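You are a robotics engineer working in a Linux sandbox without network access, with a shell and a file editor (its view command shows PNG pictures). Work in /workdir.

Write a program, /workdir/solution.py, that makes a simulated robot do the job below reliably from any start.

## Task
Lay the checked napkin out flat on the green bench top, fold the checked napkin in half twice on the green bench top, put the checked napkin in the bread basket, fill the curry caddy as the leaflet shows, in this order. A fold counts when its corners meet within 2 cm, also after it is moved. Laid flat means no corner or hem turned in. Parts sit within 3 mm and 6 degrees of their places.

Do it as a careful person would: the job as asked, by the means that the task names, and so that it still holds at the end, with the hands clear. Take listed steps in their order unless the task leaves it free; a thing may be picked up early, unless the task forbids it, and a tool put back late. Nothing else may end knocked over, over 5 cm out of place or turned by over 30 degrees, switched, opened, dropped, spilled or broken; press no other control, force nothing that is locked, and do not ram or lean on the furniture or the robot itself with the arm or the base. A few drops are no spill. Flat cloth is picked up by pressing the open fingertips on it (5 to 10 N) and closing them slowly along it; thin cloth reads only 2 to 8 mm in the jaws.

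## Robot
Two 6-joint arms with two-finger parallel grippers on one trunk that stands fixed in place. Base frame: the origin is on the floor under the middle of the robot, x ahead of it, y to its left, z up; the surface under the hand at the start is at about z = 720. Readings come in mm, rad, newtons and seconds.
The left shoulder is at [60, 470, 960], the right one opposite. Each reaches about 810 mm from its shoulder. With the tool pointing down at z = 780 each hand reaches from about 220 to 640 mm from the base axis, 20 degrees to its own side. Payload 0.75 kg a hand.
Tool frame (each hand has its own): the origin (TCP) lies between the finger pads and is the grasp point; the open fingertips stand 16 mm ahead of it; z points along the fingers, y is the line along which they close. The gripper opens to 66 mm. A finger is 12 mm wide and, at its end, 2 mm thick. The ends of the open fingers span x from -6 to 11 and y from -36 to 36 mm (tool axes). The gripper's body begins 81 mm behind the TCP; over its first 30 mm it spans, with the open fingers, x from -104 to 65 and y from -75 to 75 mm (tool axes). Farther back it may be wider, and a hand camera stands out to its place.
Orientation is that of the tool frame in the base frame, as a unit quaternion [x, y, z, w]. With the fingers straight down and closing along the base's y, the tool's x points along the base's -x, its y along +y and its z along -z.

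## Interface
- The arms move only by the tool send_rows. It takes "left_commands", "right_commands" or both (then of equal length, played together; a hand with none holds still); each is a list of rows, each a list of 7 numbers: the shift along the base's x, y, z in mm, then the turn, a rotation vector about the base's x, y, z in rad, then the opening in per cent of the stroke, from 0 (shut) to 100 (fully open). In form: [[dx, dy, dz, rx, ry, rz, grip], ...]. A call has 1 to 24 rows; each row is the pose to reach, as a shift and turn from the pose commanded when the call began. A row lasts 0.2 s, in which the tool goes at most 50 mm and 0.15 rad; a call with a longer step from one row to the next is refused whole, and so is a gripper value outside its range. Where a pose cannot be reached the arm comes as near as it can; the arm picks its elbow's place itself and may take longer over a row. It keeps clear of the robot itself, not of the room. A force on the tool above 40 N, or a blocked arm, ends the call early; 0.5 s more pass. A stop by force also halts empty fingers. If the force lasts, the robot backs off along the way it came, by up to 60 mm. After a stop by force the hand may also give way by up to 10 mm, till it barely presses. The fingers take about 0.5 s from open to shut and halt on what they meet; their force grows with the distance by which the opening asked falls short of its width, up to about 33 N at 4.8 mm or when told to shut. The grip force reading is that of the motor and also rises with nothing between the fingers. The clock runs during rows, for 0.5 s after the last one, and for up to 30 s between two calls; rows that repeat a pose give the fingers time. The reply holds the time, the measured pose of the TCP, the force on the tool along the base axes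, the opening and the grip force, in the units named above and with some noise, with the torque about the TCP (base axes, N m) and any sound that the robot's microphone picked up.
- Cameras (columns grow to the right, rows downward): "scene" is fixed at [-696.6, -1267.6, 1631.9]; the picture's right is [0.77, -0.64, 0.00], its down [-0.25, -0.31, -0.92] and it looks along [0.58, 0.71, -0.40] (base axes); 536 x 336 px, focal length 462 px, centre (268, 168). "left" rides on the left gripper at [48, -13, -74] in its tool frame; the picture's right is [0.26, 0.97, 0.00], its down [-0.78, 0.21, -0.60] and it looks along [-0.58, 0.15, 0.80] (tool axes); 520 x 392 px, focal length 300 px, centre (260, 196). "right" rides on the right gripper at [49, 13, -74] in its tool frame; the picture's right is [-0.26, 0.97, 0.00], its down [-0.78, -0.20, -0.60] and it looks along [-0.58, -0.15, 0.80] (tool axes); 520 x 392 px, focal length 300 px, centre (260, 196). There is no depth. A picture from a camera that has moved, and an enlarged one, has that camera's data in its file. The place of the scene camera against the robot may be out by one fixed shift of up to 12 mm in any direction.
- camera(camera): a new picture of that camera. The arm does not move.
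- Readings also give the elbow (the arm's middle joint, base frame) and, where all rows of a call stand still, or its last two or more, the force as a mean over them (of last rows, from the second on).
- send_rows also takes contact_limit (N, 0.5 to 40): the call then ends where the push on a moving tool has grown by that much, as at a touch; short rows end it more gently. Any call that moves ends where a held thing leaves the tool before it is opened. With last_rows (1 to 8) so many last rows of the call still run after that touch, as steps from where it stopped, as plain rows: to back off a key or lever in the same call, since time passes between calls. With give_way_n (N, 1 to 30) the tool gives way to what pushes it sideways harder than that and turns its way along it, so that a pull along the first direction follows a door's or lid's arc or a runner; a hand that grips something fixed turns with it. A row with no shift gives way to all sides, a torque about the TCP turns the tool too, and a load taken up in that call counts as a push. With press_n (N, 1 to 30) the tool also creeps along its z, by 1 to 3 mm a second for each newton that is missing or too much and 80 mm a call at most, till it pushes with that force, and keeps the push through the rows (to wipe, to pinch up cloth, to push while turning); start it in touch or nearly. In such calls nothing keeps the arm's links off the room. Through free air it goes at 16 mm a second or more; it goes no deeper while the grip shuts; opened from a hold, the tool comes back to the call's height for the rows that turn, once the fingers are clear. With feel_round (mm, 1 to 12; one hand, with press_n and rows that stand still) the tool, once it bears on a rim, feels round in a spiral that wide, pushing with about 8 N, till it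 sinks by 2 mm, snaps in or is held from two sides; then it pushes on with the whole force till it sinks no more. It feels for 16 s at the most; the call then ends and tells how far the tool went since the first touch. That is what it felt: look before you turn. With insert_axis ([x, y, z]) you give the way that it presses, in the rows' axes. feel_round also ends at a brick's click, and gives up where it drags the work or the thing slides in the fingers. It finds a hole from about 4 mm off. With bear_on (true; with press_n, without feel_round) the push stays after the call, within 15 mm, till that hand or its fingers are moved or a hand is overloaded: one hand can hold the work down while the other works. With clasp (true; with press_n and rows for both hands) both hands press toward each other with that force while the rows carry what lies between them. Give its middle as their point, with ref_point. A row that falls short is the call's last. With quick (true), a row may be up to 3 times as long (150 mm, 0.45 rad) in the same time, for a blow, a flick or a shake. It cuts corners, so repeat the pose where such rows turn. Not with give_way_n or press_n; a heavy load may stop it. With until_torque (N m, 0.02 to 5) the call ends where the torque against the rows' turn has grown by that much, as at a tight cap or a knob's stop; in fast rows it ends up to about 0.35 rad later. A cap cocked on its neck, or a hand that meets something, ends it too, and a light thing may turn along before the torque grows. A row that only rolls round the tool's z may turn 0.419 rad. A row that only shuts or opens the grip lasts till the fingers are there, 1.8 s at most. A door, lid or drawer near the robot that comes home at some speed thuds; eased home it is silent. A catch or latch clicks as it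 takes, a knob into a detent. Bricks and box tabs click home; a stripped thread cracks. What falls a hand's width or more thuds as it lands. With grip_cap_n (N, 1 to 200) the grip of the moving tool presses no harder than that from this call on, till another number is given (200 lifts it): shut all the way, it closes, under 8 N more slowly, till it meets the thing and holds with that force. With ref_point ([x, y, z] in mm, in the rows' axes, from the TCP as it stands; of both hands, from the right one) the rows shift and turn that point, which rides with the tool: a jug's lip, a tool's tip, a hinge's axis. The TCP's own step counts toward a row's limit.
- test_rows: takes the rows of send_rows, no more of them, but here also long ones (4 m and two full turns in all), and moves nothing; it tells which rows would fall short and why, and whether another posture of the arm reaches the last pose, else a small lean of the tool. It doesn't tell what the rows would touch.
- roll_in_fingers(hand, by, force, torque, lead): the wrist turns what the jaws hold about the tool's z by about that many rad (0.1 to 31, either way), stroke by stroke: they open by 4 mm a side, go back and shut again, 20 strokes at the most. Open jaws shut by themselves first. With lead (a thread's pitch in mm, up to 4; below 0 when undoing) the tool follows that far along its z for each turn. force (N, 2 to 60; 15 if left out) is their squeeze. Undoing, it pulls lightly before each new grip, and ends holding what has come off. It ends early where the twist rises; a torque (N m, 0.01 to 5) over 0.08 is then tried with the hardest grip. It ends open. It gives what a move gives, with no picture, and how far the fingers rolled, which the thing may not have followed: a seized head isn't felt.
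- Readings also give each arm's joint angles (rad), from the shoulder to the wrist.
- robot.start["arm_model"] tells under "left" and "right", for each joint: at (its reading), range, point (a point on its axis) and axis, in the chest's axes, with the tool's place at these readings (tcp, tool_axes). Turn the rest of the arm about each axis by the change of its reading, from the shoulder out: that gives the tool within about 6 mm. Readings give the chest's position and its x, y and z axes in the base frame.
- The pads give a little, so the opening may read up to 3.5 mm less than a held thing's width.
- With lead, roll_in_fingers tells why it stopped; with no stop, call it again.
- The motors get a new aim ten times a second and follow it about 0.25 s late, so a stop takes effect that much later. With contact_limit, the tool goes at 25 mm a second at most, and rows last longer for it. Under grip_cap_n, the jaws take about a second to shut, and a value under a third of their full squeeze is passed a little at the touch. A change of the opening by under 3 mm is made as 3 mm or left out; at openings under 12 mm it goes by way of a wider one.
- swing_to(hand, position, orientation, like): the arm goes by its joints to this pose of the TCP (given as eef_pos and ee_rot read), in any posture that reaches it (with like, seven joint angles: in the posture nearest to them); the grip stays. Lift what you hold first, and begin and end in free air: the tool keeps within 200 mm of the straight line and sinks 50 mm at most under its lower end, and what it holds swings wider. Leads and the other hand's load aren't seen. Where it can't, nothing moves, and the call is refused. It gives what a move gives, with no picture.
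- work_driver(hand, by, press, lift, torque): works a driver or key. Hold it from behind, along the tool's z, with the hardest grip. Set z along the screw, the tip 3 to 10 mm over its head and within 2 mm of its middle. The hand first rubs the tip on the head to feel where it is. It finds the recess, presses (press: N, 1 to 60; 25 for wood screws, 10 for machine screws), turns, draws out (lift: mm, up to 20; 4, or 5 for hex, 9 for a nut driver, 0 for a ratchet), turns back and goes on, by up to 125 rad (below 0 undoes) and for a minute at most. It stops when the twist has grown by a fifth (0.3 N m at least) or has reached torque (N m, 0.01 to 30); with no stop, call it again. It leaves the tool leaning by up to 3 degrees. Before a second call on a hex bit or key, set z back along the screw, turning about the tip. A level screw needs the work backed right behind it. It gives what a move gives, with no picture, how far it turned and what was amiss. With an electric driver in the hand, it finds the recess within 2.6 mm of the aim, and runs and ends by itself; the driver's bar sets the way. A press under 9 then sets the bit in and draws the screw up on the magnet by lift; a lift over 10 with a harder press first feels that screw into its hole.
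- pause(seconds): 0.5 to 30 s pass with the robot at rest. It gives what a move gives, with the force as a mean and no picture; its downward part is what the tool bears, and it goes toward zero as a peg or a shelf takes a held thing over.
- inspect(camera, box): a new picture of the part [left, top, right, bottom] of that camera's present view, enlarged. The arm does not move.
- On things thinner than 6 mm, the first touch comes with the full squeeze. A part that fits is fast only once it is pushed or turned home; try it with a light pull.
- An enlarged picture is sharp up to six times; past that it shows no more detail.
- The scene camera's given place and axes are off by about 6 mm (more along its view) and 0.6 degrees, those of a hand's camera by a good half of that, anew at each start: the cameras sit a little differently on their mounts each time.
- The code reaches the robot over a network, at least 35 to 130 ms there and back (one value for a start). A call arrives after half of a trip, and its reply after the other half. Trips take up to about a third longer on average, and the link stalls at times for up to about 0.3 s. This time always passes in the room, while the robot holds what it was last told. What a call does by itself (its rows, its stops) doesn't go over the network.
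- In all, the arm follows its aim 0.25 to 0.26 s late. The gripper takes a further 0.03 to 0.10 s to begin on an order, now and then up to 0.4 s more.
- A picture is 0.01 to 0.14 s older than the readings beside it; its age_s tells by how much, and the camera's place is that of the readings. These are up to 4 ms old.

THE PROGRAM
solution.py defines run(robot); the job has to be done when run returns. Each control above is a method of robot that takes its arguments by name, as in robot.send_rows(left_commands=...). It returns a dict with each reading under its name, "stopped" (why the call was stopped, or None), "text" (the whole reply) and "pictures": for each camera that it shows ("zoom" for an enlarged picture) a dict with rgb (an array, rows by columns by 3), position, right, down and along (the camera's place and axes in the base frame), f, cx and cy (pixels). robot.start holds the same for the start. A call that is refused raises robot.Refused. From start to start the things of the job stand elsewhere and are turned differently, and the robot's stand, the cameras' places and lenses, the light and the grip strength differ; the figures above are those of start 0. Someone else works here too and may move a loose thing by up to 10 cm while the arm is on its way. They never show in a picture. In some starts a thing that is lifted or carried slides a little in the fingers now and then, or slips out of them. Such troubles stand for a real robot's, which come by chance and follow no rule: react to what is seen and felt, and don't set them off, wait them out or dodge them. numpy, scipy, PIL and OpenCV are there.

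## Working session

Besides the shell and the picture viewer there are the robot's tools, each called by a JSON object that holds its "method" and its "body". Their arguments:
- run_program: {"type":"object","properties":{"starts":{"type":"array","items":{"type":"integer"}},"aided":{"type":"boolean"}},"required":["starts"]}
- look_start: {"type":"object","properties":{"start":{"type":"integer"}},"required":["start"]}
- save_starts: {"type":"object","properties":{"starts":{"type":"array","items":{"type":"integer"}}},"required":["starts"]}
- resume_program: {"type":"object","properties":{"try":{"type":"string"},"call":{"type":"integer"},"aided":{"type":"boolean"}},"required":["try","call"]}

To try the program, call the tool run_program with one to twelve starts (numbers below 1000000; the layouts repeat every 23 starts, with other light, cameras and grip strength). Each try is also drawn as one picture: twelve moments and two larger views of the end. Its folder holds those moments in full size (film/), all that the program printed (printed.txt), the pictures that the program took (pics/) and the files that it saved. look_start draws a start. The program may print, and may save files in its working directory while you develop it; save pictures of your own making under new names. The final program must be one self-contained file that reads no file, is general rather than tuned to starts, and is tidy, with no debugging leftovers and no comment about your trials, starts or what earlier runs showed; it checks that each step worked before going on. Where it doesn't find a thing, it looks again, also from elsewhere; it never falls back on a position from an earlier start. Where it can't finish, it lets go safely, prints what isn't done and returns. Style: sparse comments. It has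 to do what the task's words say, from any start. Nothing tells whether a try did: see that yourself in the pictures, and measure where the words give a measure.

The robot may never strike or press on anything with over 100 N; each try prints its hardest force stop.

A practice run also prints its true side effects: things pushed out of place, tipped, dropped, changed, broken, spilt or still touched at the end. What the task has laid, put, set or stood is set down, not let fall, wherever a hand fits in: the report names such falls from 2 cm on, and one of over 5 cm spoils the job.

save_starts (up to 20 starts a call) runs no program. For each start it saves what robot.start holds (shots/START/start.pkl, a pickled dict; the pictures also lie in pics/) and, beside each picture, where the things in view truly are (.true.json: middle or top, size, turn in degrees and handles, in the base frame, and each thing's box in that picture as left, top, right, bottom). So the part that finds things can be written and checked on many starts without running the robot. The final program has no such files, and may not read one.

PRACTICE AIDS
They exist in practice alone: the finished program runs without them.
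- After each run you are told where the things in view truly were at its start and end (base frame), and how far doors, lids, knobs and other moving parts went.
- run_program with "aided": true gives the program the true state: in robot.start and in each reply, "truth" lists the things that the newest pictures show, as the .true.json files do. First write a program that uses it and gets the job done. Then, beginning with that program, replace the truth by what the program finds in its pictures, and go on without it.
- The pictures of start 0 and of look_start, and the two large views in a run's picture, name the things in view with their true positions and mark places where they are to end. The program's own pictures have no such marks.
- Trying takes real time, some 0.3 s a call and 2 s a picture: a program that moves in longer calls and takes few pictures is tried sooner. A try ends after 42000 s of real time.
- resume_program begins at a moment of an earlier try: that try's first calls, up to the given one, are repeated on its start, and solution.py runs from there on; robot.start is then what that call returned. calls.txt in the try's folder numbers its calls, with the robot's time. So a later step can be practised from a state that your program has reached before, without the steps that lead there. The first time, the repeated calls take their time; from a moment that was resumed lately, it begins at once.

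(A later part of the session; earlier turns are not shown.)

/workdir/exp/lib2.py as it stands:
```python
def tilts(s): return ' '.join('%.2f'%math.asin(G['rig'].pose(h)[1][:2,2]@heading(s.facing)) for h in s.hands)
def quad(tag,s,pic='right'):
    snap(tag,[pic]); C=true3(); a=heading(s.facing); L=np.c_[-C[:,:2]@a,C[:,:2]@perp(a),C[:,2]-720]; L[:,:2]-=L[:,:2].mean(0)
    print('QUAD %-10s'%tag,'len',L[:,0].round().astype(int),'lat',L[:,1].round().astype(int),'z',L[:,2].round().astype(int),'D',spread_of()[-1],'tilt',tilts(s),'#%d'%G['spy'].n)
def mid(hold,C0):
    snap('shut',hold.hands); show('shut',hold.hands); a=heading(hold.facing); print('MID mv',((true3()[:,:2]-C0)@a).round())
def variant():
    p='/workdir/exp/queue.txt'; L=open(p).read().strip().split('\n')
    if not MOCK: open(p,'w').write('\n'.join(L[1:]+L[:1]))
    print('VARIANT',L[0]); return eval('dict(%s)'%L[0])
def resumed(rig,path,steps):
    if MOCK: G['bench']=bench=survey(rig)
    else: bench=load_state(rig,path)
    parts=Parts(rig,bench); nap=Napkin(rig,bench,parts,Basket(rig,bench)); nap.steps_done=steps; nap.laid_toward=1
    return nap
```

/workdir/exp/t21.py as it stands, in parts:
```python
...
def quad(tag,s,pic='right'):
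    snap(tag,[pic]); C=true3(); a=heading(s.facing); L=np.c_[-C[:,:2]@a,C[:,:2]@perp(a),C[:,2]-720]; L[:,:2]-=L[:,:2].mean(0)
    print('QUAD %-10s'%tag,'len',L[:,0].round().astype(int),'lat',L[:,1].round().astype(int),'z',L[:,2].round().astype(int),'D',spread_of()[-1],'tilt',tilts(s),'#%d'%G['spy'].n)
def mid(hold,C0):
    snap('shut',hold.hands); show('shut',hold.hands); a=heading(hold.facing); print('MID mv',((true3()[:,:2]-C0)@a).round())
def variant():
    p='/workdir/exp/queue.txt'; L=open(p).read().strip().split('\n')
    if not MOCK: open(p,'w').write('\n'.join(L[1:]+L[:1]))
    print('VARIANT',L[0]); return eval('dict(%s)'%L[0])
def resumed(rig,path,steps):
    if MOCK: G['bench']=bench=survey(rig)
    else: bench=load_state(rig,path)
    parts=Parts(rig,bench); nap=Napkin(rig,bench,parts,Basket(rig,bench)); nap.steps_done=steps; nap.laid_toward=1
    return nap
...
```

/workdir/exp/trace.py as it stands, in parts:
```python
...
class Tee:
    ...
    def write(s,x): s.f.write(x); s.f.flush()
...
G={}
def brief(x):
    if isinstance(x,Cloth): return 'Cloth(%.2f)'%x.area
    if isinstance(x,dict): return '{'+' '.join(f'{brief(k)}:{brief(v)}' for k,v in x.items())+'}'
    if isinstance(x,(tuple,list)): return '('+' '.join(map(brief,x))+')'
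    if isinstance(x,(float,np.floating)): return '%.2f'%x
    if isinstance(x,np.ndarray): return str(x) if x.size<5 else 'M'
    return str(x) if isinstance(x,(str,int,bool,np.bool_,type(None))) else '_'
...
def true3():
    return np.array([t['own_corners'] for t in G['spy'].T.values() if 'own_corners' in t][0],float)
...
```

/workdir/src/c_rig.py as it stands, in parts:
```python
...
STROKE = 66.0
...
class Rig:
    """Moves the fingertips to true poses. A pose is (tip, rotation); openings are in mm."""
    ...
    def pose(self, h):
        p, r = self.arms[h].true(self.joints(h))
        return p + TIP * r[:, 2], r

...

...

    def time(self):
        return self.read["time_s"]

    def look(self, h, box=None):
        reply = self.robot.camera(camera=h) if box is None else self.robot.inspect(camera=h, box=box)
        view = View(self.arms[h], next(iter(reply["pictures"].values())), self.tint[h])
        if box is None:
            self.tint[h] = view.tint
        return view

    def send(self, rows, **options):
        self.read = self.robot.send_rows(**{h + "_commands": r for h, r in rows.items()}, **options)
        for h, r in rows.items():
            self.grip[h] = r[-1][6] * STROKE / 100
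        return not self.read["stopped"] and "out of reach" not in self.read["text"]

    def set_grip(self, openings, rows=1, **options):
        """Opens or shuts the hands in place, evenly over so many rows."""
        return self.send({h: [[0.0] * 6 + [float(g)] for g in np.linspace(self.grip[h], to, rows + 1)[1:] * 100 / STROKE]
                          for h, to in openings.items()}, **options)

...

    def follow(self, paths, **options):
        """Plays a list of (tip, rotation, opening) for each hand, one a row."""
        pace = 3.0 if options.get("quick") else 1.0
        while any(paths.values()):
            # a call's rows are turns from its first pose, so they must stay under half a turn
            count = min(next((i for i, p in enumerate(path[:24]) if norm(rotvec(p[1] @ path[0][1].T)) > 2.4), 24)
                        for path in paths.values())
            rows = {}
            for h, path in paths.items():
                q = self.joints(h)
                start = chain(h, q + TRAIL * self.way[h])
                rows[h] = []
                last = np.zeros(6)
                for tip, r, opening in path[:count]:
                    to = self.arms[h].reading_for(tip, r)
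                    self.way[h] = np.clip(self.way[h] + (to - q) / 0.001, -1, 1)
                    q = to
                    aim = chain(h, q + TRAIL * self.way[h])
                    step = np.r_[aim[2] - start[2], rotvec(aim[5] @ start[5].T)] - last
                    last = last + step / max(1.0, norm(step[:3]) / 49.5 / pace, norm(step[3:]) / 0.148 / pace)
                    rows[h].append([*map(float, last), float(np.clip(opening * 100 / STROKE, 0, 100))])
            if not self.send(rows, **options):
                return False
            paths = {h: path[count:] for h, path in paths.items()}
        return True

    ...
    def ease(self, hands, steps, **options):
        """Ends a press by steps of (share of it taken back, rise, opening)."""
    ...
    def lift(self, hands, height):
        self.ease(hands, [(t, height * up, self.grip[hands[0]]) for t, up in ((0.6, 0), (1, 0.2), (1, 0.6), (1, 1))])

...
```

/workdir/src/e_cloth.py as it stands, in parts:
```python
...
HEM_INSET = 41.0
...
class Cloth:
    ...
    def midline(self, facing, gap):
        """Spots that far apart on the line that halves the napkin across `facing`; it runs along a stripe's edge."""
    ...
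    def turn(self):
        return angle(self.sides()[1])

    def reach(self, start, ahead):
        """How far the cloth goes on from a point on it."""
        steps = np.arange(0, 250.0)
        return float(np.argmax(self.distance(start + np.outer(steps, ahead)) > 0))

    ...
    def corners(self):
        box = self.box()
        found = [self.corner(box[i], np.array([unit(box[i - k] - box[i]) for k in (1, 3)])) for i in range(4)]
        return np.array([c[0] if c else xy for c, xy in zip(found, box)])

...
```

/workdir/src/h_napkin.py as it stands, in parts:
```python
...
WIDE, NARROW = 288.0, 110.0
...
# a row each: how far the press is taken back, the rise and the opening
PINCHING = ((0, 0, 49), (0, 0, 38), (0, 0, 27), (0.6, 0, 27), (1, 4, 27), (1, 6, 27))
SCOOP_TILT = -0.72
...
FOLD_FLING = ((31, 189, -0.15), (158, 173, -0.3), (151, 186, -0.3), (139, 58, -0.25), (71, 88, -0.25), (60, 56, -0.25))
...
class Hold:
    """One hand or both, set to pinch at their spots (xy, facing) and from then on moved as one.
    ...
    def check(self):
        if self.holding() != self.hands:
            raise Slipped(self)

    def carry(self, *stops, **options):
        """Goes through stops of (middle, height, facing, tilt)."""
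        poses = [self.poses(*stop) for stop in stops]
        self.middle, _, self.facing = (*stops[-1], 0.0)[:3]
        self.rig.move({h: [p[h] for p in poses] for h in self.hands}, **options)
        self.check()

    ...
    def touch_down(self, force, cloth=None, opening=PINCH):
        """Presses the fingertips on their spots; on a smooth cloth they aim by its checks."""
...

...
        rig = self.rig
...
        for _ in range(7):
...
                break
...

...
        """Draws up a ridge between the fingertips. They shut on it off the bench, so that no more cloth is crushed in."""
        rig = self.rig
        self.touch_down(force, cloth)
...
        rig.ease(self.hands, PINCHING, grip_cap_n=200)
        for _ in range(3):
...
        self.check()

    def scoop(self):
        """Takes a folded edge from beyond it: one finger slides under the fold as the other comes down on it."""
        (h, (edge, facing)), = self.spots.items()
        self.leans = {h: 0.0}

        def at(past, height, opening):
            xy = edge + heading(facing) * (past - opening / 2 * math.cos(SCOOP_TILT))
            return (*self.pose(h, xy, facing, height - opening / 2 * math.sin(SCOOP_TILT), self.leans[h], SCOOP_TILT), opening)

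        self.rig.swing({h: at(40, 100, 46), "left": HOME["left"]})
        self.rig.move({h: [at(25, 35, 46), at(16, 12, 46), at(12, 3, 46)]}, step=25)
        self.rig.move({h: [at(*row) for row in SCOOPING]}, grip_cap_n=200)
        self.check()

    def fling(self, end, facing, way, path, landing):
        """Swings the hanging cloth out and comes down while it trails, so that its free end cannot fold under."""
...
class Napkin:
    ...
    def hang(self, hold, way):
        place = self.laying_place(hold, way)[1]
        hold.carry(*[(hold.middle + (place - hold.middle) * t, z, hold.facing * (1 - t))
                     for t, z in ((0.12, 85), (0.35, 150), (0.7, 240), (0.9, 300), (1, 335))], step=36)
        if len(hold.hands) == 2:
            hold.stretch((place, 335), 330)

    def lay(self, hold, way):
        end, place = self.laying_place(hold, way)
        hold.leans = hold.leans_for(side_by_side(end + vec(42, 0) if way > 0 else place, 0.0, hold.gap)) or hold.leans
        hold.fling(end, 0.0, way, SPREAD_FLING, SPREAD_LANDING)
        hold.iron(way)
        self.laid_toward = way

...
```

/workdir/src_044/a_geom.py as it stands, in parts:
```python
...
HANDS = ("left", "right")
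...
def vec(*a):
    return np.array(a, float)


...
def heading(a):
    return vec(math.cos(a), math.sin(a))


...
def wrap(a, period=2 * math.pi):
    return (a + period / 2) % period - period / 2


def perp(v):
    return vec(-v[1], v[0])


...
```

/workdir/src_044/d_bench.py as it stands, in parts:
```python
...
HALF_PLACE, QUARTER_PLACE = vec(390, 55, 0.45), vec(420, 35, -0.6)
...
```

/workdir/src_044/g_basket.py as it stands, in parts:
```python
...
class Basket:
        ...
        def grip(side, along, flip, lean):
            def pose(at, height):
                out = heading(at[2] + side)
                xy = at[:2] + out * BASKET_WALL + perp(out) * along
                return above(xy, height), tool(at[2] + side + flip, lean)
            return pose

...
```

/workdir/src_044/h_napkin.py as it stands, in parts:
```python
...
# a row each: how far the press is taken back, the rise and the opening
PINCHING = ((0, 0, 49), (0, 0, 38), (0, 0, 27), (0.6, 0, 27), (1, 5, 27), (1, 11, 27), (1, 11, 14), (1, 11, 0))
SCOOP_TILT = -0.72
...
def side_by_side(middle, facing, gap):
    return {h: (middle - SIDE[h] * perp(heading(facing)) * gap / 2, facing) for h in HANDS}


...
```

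```bash
cd /workdir
python3 - <<'E'
p='/workdir/src/h_napkin.py'; s=open(p).read()
def rep(a,b):
    global s
    assert a in s,a
    s=s.replace(a,b)
rep("(1, 5, 27), (1, 11, 27), (1, 11, 14), (1, 11, 0))","(1, 4, 27), (1, 6, 27))")
rep(s[s.index("    def pinch(self"):s.index("    def scoop")],'''    def level(self):
        """Rocks the pressed hands till both fingertips of each bear."""
        rig = self.rig
        axes = {h: vec(*perp(heading(facing)), 0) for h, (_, facing) in self.spots.items()}
        ways = {h: np.sign(rig.moment(h) @ axes[h]) for h in axes}
        for _ in range(7):
            ways = {h: way for h, way in ways.items() if way * rig.moment(h) @ axes[h] > 0.12}
            if not ways:
                break
            rig.nudge({h: np.r_[0, 0, 0, 0.0045 * way * axes[h]] for h, way in ways.items()})

    def pinch(self, cloth=None, force=12, rise=6.0):
        """Draws up a ridge between the fingertips. They shut on it off the bench, so that no more cloth is crushed in."""
        rig = self.rig
        self.touch_down(force, cloth)
        self.level()
        goal = {h: rig.pose(h)[0][2] + rise for h in self.hands}
        rig.ease(self.hands, PINCHING, grip_cap_n=200)
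        for _ in range(3):
            low = {h: z - rig.pose(h)[0][2] for h, z in goal.items()}
            if max(low.values()) > 0.8:
                rig.nudge({h: vec(0, 0, up, 0, 0, 0) for h, up in low.items() if up > 0.8})
        rig.set_grip({h: 0 for h in self.hands}, 2)
        self.check()

''')
open(p,'w').write(s)
p='/workdir/src/c_rig.py'; s=open(p).read()
rep('''    def time(self):''','''    def moment(self, h):
        return np.asarray(self.read[h + "_moment"], float)

    def time(self):''')
rep('''    def follow(self''','''    def nudge(self, steps):
        self.send({h: [[*step, self.grip[h] * 100 / STROKE]] for h, step in steps.items()})

    def follow(self''')
open(p,'w').write(s)
E
cat > exp/r21.py <<'E'
def state(hold,tag):
    rig=hold.rig; print('  LV',tag,*['%s M %.2f F %.1f ang %.2f z %.1f |'%(h[0],rig.moment(h)[:2]@perp(heading(hold.spots[h][1])),rig.read[h+'_force'][2],math.degrees(math.asin(rig.pose(h)[1][2,1]*np.sign(rig.pose(h)[1][:2,1]@heading(hold.spots[h][1])))),rig.pose(h)[0][2]-720) for h in hold.hands])
_level=Hold.level; _nudge=Rig.nudge
def level(s):
    G['hold']=s; state(s,'touch'); _level(s)
    if 'off' in G['V']: s.rig.nudge({h:np.r_[0,0,0,math.radians(o)*vec(*perp(heading(s.spots[h][1])),0)] for h,o in zip(HANDS,G['V']['off'])})
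Hold.level=level
def nudge(s,steps): _nudge(s,steps); state(G['hold'],'nudge '+brief({h[0]:float(v[2]) for h,v in steps.items()}))
Rig.nudge=nudge
def body(rig):
    global PINCHING
    G['V']=V=variant(); nap=resumed(rig,'/workdir/runs/045_start15/state.pkl',2); cloth=nap.look(); C0=true3()[:,:2]
    if 'to' in V: PINCHING=tuple((t,z,60-(60-o)*(60-V['to'])/33) for t,z,o in PINCHING)
    if V.get('peel'):
        cs=cloth.corners(); across=wrap(cloth.turn()+math.pi/2,math.pi); m=cs.mean(0); m=m-heading(across)*(cloth.reach(m,-heading(across))-HEM_INSET)
        hold=Hold(rig,side_by_side(m,across,240)); hold.pinch(None,12,V['peel']); mid(hold,C0); rig.lift(HANDS,25); nap.hang(hold,-1); nap.lay(hold,-1); nap.look(); return
    across=wrap(cloth.turn()+math.pi/2,math.pi); hold=Hold(rig,cloth.midline(across-math.pi/2,V.get('gap',NARROW)),['left'])
    hold.pinch(cloth,V['F'],V['rise']); mid(hold,C0); rig.lift(HANDS,25)
    start,facing=hold.middle,hold.facing; end,turn=QUARTER_PLACE[:2],QUARTER_PLACE[2]
    hold.carry((start,110,facing),(start,180,facing),step=24)
    hold.carry(*[(start+(end-start)*t,190,facing+(turn-facing)*t) for t in (.25,.5,.75)],step=24,turn=.09); quad('hang',hold)
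    hold.fling(end,turn,1,[(d,z,-.85) for d,z,_ in FOLD_FLING],((45,44,-.7),(20,26,-.7),(0,12,-.55))); quad('fling',hold)
E
cat exp/lib2.py exp/r21.py > exp/t21.py; printf 'F=14,rise=5\nF=14,rise=3\nF=14,rise=7.5\nF=24,rise=5\npeel=12\n' > exp/queue.txt; ./build.sh t21 && HALF=1 timeout 200 python3 tools/mock.py 8 2>&1 | tail -n 3; tail -n 4 /tmp/mock_start8/log.txt | cut -c1-150
cat > tools/last.sh <<'E'
#!/bin/bash
cd /workdir; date; for d in $(ls -d runs/*/ | tail -n $1); do echo "== $d"; grep -E "${2:-VARIANT|LV|shut|MID|QUAD|Error|Slipped|END|NAP look}" $d/log.txt | cut -c1-${3:-140}; done
E
chmod +x tools/last.sh
```

```text
2041 solution.py
EXCEPTION
mock time 25.099999999999998
    stops = [(end - way * heading(facing) * d, z, facing, way * tilt) for d, z, tilt in path + landing]
                                                                                        ~~~~~^~~~~~~~~
TypeError: can only concatenate list (not "tuple") to list
END t=25 real 14
```

{"method": "resume_program", "body": {"try": "045_start15", "call": 163, "aided": true}}

```text
start 15: the program ran to its end; ended at 257 s after 24 calls; force stops 0; side effects: roti napkin is still touched; picture: runs/047_start15/film.png
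truly, at the start (base frame, mm): checked napkin middle [417.0, 25.0, 741.0], its own corners [[340.0, 77.0, 728.0], [377.0, -19.0, 721.0], [483.0, -56.0, 721.0], [509.0, 160.0, 721.0]], 30% lying open; green bench top top [590.0, 63.0, 720.0], turned -90.0 degrees; roti basket top [391.0, -292.0, 724.0], turned -92.0 degrees; curry caddy middle [578.0, 435.0, 732.0], turned 117.0 degrees; yellow dhal pot middle [316.0, 308.0, 741.0], turned -170.0 degrees; yellow pot lid middle [408.0, 411.0, 732.0], turned 48.0 degrees; red curry pot middle [395.0, 321.0, 741.0], turned -175.0 degrees; red pot lid middle [295.0, 389.0, 732.0], turned -112.0 degrees; green chutney pot middle [429.0, 516.0, 741.0], turned -70.0 degrees; green pot lid middle [315.0, 481.0, 732.0], turned 115.0 degrees; bread basket middle [391.0, -292.0, 737.0], turned -92.0 degrees
truly, at the end (base frame, mm): checked napkin middle [408.0, 34.0, 838.0], its own corners [[362.0, -21.0, 757.0], [359.0, -18.0, 759.0], [346.0, -20.0, 765.0], [362.0, -21.0, 763.0]], 6% lying open; green bench top top [590.0, 63.0, 720.0], turned -90.0 degrees; roti basket top [393.0, -311.0, 724.0], turned -91.0 degrees; curry caddy middle [578.0, 435.0, 732.0], turned 117.0 degrees; yellow dhal pot middle [316.0, 308.0, 741.0], turned -170.0 degrees; yellow pot lid middle [408.0, 411.0, 732.0], turned 48.0 degrees; red curry pot middle [395.0, 321.0, 741.0], turned -175.0 degrees; red pot lid middle [295.0, 389.0, 732.0], turned -112.0 degrees; green chutney pot middle [429.0, 516.0, 741.0], turned -70.0 degrees; green pot lid middle [315.0, 481.0, 732.0], turned 115.0 degrees; bread basket middle [393.0, -311.0, 737.0], turned -91.0 degrees
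truly, parts that move: desk fan speed dial turns from 0 (shut) to 120 (open) degrees: 0 at the start, 0 to 0 on the way, 0 at the end
EXCEPTION
```

{"method": "resume_program", "body": {"try": "045_start15", "call": 163, "aided": true}}

```text
start 15: the program ran to its end; ended at 265 s after 27 calls; force stops 0; side effects: roti napkin is still touched; picture: runs/048_start15/film.png
truly, at the start (base frame, mm): checked napkin middle [417.0, 25.0, 741.0], its own corners [[340.0, 77.0, 728.0], [377.0, -19.0, 721.0], [483.0, -56.0, 721.0], [509.0, 160.0, 721.0]], 30% lying open; green bench top top [590.0, 63.0, 720.0], turned -90.0 degrees; roti basket top [391.0, -292.0, 724.0], turned -92.0 degrees; curry caddy middle [578.0, 435.0, 732.0], turned 117.0 degrees; yellow dhal pot middle [316.0, 308.0, 741.0], turned -170.0 degrees; yellow pot lid middle [408.0, 411.0, 732.0], turned 48.0 degrees; red curry pot middle [395.0, 321.0, 741.0], turned -175.0 degrees; red pot lid middle [295.0, 389.0, 732.0], turned -112.0 degrees; green chutney pot middle [429.0, 516.0, 741.0], turned -70.0 degrees; green pot lid middle [315.0, 481.0, 732.0], turned 115.0 degrees; bread basket middle [391.0, -292.0, 737.0], turned -92.0 degrees
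truly, at the end (base frame, mm): checked napkin middle [409.0, 35.0, 848.0], its own corners [[381.0, -10.0, 750.0], [365.0, -35.0, 780.0], [345.0, -21.0, 782.0], [376.0, -14.0, 771.0]], 8% lying open; green bench top top [590.0, 63.0, 720.0], turned -90.0 degrees; roti basket top [393.0, -311.0, 724.0], turned -91.0 degrees; curry caddy middle [578.0, 435.0, 732.0], turned 117.0 degrees; yellow dhal pot middle [316.0, 308.0, 741.0], turned -170.0 degrees; yellow pot lid middle [408.0, 411.0, 732.0], turned 48.0 degrees; red curry pot middle [395.0, 321.0, 741.0], turned -175.0 degrees; red pot lid middle [295.0, 389.0, 732.0], turned -112.0 degrees; green chutney pot middle [429.0, 516.0, 741.0], turned -70.0 degrees; green pot lid middle [315.0, 481.0, 732.0], turned 115.0 degrees; bread basket middle [393.0, -311.0, 737.0], turned -91.0 degrees
EXCEPTION
```

{"method": "resume_program", "body": {"try": "045_start15", "call": 163, "aided": true}}

```text
start 15: the program ran to its end; ended at 257 s after 24 calls; force stops 0; side effects: roti napkin is still touched; picture: runs/049_start15/film.png
truly, at the start (base frame, mm): checked napkin middle [417.0, 25.0, 741.0], its own corners [[340.0, 77.0, 728.0], [377.0, -19.0, 721.0], [483.0, -56.0, 721.0], [509.0, 160.0, 721.0]], 30% lying open; green bench top top [590.0, 63.0, 720.0], turned -90.0 degrees; roti basket top [391.0, -292.0, 724.0], turned -92.0 degrees; curry caddy middle [578.0, 435.0, 732.0], turned 117.0 degrees; yellow dhal pot middle [316.0, 308.0, 741.0], turned -170.0 degrees; yellow pot lid middle [408.0, 411.0, 732.0], turned 48.0 degrees; red curry pot middle [395.0, 321.0, 741.0], turned -175.0 degrees; red pot lid middle [295.0, 389.0, 732.0], turned -112.0 degrees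; green chutney pot middle [429.0, 516.0, 741.0], turned -70.0 degrees; green pot lid middle [315.0, 481.0, 732.0], turned 115.0 degrees; bread basket middle [391.0, -292.0, 737.0], turned -92.0 degrees
truly, at the end (base frame, mm): checked napkin middle [409.0, 35.0, 840.0], its own corners [[384.0, -30.0, 753.0], [368.0, -23.0, 762.0], [343.0, -26.0, 779.0], [383.0, -48.0, 777.0]], 9% lying open; green bench top top [590.0, 63.0, 720.0], turned -90.0 degrees; roti basket top [393.0, -311.0, 724.0], turned -91.0 degrees; curry caddy middle [578.0, 435.0, 732.0], turned 117.0 degrees; yellow dhal pot middle [316.0, 308.0, 741.0], turned -170.0 degrees; yellow pot lid middle [408.0, 411.0, 732.0], turned 48.0 degrees; red curry pot middle [395.0, 321.0, 741.0], turned -175.0 degrees; red pot lid middle [295.0, 389.0, 732.0], turned -112.0 degrees; green chutney pot middle [429.0, 516.0, 741.0], turned -70.0 degrees; green pot lid middle [315.0, 481.0, 732.0], turned 115.0 degrees; bread basket middle [393.0, -311.0, 737.0], turned -91.0 degrees
EXCEPTION
```

{"method": "resume_program", "body": {"try": "045_start15", "call": 163, "aided": true}}

```text
start 15: the program ran to its end; ended at 257 s after 24 calls; force stops 0; side effects: roti napkin is still touched; picture: runs/050_start15/film.png
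truly, at the start (base frame, mm): checked napkin middle [417.0, 25.0, 741.0], its own corners [[340.0, 77.0, 728.0], [377.0, -19.0, 721.0], [483.0, -56.0, 721.0], [509.0, 160.0, 721.0]], 30% lying open; green bench top top [590.0, 63.0, 720.0], turned -90.0 degrees; roti basket top [391.0, -292.0, 724.0], turned -92.0 degrees; curry caddy middle [578.0, 435.0, 732.0], turned 117.0 degrees; yellow dhal pot middle [316.0, 308.0, 741.0], turned -170.0 degrees; yellow pot lid middle [408.0, 411.0, 732.0], turned 48.0 degrees; red curry pot middle [395.0, 321.0, 741.0], turned -175.0 degrees; red pot lid middle [295.0, 389.0, 732.0], turned -112.0 degrees; green chutney pot middle [429.0, 516.0, 741.0], turned -70.0 degrees; green pot lid middle [315.0, 481.0, 732.0], turned 115.0 degrees; bread basket middle [391.0, -292.0, 737.0], turned -92.0 degrees
truly, at the end (base frame, mm): checked napkin middle [401.0, 27.0, 848.0], its own corners [[355.0, -44.0, 778.0], [352.0, -40.0, 783.0], [342.0, -35.0, 783.0], [354.0, -44.0, 783.0]], 6% lying open; green bench top top [590.0, 63.0, 720.0], turned -90.0 degrees; roti basket top [393.0, -311.0, 724.0], turned -91.0 degrees; curry caddy middle [578.0, 435.0, 732.0], turned 117.0 degrees; yellow dhal pot middle [316.0, 308.0, 741.0], turned -170.0 degrees; yellow pot lid middle [408.0, 411.0, 732.0], turned 48.0 degrees; red curry pot middle [395.0, 321.0, 741.0], turned -175.0 degrees; red pot lid middle [295.0, 389.0, 732.0], turned -112.0 degrees; green chutney pot middle [429.0, 516.0, 741.0], turned -70.0 degrees; green pot lid middle [315.0, 481.0, 732.0], turned 115.0 degrees; bread basket middle [393.0, -311.0, 737.0], turned -91.0 degrees
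EXCEPTION
```

{"method": "resume_program", "body": {"try": "045_start15", "call": 163, "aided": true}}

```text
start 15: the program ran to its end; ended at 272 s after 35 calls; force stops 0; side effects: none; picture: runs/051_start15/film.png
truly, at the start (base frame, mm): checked napkin middle [417.0, 25.0, 741.0], its own corners [[340.0, 77.0, 728.0], [377.0, -19.0, 721.0], [483.0, -56.0, 721.0], [509.0, 160.0, 721.0]], 30% lying open; green bench top top [590.0, 63.0, 720.0], turned -90.0 degrees; roti basket top [391.0, -292.0, 724.0], turned -92.0 degrees; curry caddy middle [578.0, 435.0, 732.0], turned 117.0 degrees; yellow dhal pot middle [316.0, 308.0, 741.0], turned -170.0 degrees; yellow pot lid middle [408.0, 411.0, 732.0], turned 48.0 degrees; red curry pot middle [395.0, 321.0, 741.0], turned -175.0 degrees; red pot lid middle [295.0, 389.0, 732.0], turned -112.0 degrees; green chutney pot middle [429.0, 516.0, 741.0], turned -70.0 degrees; green pot lid middle [315.0, 481.0, 732.0], turned 115.0 degrees; bread basket middle [391.0, -292.0, 737.0], turned -92.0 degrees
truly, at the end (base frame, mm): checked napkin middle [325.0, -7.0, 727.0], its own corners [[225.0, -117.0, 729.0], [367.0, 59.0, 721.0], [256.0, 183.0, 721.0], [248.0, -143.0, 735.0]], 43% lying open; green bench top top [590.0, 63.0, 720.0], turned -90.0 degrees; roti basket top [393.0, -311.0, 724.0], turned -91.0 degrees; curry caddy middle [578.0, 435.0, 732.0], turned 117.0 degrees; yellow dhal pot middle [316.0, 308.0, 741.0], turned -170.0 degrees; yellow pot lid middle [408.0, 411.0, 732.0], turned 48.0 degrees; red curry pot middle [395.0, 321.0, 741.0], turned -175.0 degrees; red pot lid middle [295.0, 389.0, 732.0], turned -112.0 degrees; green chutney pot middle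 [429.0, 516.0, 741.0], turned -70.0 degrees; green pot lid middle [315.0, 481.0, 732.0], turned 115.0 degrees; bread basket middle [393.0, -311.0, 737.0], turned -91.0 degrees
```

```bash
cd /workdir; tools/last.sh 5
```

```text
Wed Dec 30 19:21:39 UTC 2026
== runs/047_start15/
VARIANT F=14,rise=5
NAP look #3 [[394, -138, 4], [254, 163, 1], [252, 169, 3], [385, -133, 3]] 0.51 top 15.0 sides [331, 6, 329, 10] diag 338 323
  LV touch l M 0.22 F 12.6 ang 0.03 z -0.6 | r M -0.13 F 12.8 ang 0.06 z 7.1 |
  LV nudge {l:0.00 r:0.00} l M 0.03 F 13.3 ang -0.23 z -0.8 | r M 0.16 F 12.4 ang 0.19 z 7.0 |
  LV nudge {l:4.70 r:4.96} l M -0.08 F -3.1 ang -1.19 z 0.1 | r M 0.04 F -3.2 ang 0.71 z 10.6 |
  LV nudge {l:4.14 r:1.47} l M -0.03 F -3.2 ang -1.19 z 4.0 | r M 0.03 F -1.9 ang 0.71 z 12.2 |
    shut l [443.6  69.5   7.7] F[ 6.8 -5.7 -2.4] o2.3 r [347.5  25.8  13. ] F[ 2.3  4.9 -0.2] o2.3
MID mv [-18.  19.  19. -16.]
QUAD hang       len [-3  0  9 -6] lat [ 2  2 -7  2] z [37 39 45 43] D 17 tilt 0.01 -0.02 #23
TypeError: can only concatenate list (not "tuple") to list
END t=257 real 246
== runs/048_start15/
VARIANT F=14,rise=3
NAP look #3 [[394, -138, 4], [254, 163, 1], [252, 169, 3], [385, -133, 3]] 0.51 top 15.0 sides [331, 6, 329, 10] diag 338 323
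  LV touch l M 0.34 F 14.1 ang 0.47 z -0.4 | r M -0.07 F 11.2 ang 0.16 z 7.2 |
  LV nudge {l:0.00} l M 0.27 F 14.3 ang 0.10 z -0.9 | r M -0.15 F 12.1 ang 0.04 z 7.2 |
  LV nudge {l:0.00} l M 0.25 F 14.9 ang 0.10 z -0.9 | r M -0.18 F 11.6 ang 0.04 z 7.2 |
  LV nudge {l:0.00} l M 0.02 F 13.6 ang -0.27 z -1.0 | r M -0.20 F 12.2 ang 0.04 z 7.1 |
  LV nudge {l:2.69 r:2.99} l M -0.01 F -3.1 ang -0.75 z -0.3 | r M 0.05 F -1.6 ang 0.75 z 7.8 |
  LV nudge {l:2.28 r:2.25} l M -0.10 F -3.0 ang -1.11 z 0.0 | r M 0.02 F -2.8 ang 0.96 z 8.4 |
  LV nudge {l:1.97 r:1.70} l M -0.05 F -1.9 ang -1.11 z 1.3 | r M -0.00 F -3.4 ang 0.73 z 11.0 |
    shut l [442.3  67.6   5.1] F[ 5.3 -4.5 -1.1] o3.2 r [345.9  26.9  15.1] F[ 1.4  3.3 -0.9] o5.8
MID mv [-12.  30.  34. -19.]
QUAD hang       len [-3 -7 12 -2] lat [ 17 -13 -15  10] z [30 60 62 51] D 47 tilt 0.00 -0.02 #26
TypeError: can only concatenate list (not "tuple") to list
END t=264 real 374
== runs/049_start15/
VARIANT F=14,rise=7.5
NAP look #3 [[394, -138, 4], [254, 163, 1], [252, 169, 3], [385, -133, 3]] 0.51 top 15.0 sides [331, 6, 329, 10] diag 338 323
  LV touch l M 0.39 F 13.9 ang 0.05 z -0.7 | r M -0.17 F 11.1 ang -0.01 z 7.2 |
  LV nudge {l:0.00 r:0.00} l M -0.07 F 12.8 ang -0.35 z -0.9 | r M 0.21 F 12.7 ang 0.29 z 6.9 |
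  LV nudge {l:6.69 r:7.27} l M -0.10 F -2.8 ang -1.05 z 3.2 | r M 0.04 F -3.1 ang 0.81 z 12.0 |
  LV nudge {l:3.38 r:2.41} l M -0.08 F -2.4 ang -1.03 z 7.5 | r M 0.03 F -1.9 ang 0.74 z 15.1 |
    shut l [441.3  69.5   7.9] F[ 3.2 -2.7 -1.1] o2.3 r [346.1  26.2  17.4] F[ 1.2  2.1 -0.8] o2.0
MID mv [-22.  21.  20. -28.]
QUAD hang       len [-11   3  29 -21] lat [ 11   6 -13  -4] z [32 42 59 57] D 54 tilt 0.00 -0.02 #23
TypeError: can only concatenate list (not "tuple") to list
END t=257 real 230
== runs/050_start15/
VARIANT F=24,rise=5
NAP look #3 [[394, -138, 4], [254, 163, 1], [252, 169, 3], [385, -133, 3]] 0.51 top 15.0 sides [331, 6, 329, 10] diag 338 323
  LV touch l M 0.07 F 18.1 ang -0.27 z -0.8 | r M 0.06 F 16.8 ang 0.25 z 7.1 |
  LV nudge {l:3.34 r:3.74} l M -0.08 F -0.3 ang -1.09 z 1.5 | r M 0.03 F -0.5 ang 1.05 z 8.6 |
  LV nudge {l:2.67 r:3.49} l M -0.10 F -0.9 ang -1.35 z 1.7 | r M 0.04 F -1.5 ang 1.35 z 8.3 |
  LV nudge {l:2.55 r:3.76} l M -0.09 F -1.6 ang -1.44 z 1.9 | r M 0.01 F -3.6 ang 1.56 z 8.7 |
    shut l [436.5  71.    3.2] F[ 2.7 -2.6 -0.1] o3.1 r [343.2  20.   10.8] F[ 1.9  3.8 -0.1] o3.2
MID mv [-35.  41.  46. -29.]
QUAD hang       len [-5 -1 12 -5] lat [ 0  1 -2  0] z [57 63 64 63] D 18 tilt 0.00 -0.02 #23
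TypeError: can only concatenate list (not "tuple") to list
END t=257 real 283
== runs/051_start15/
VARIANT peel=12
NAP look #3 [[394, -138, 4], [254, 163, 1], [252, 169, 3], [385, -133, 3]] 0.51 top 15.0 sides [331, 6, 329, 10] diag 338 323
  LV touch l M -0.06 F 9.0 ang -0.41 z 0.1 | r M 0.07 F 12.6 ang 0.06 z 4.7 |
  LV nudge {l:11.42 r:11.58} l M -0.03 F -2.2 ang -0.64 z 12.2 | r M -0.03 F -2.5 ang -1.81 z 11.2 |
  LV nudge {r:5.47} l M -0.05 F -2.9 ang -0.64 z 12.9 | r M -0.04 F -3.4 ang -1.43 z 18.2 |
    shut l [309.  141.6  13.4] F[ 1.5 -2.3 -0.7] o1.6 r [408.6 -81.4  19.4] F[ 2.8  3.5 -0.7] o2.2
MID mv [15. 12. 10. 29.]
NAP look #35 [[225, -117, 9], [367, 59, 1], [256, 183, 1], [248, -143, 15]] 0.43 top 33.0 sides [226, 166, 326, 35] diag 301 234
END t=272 real 408
```

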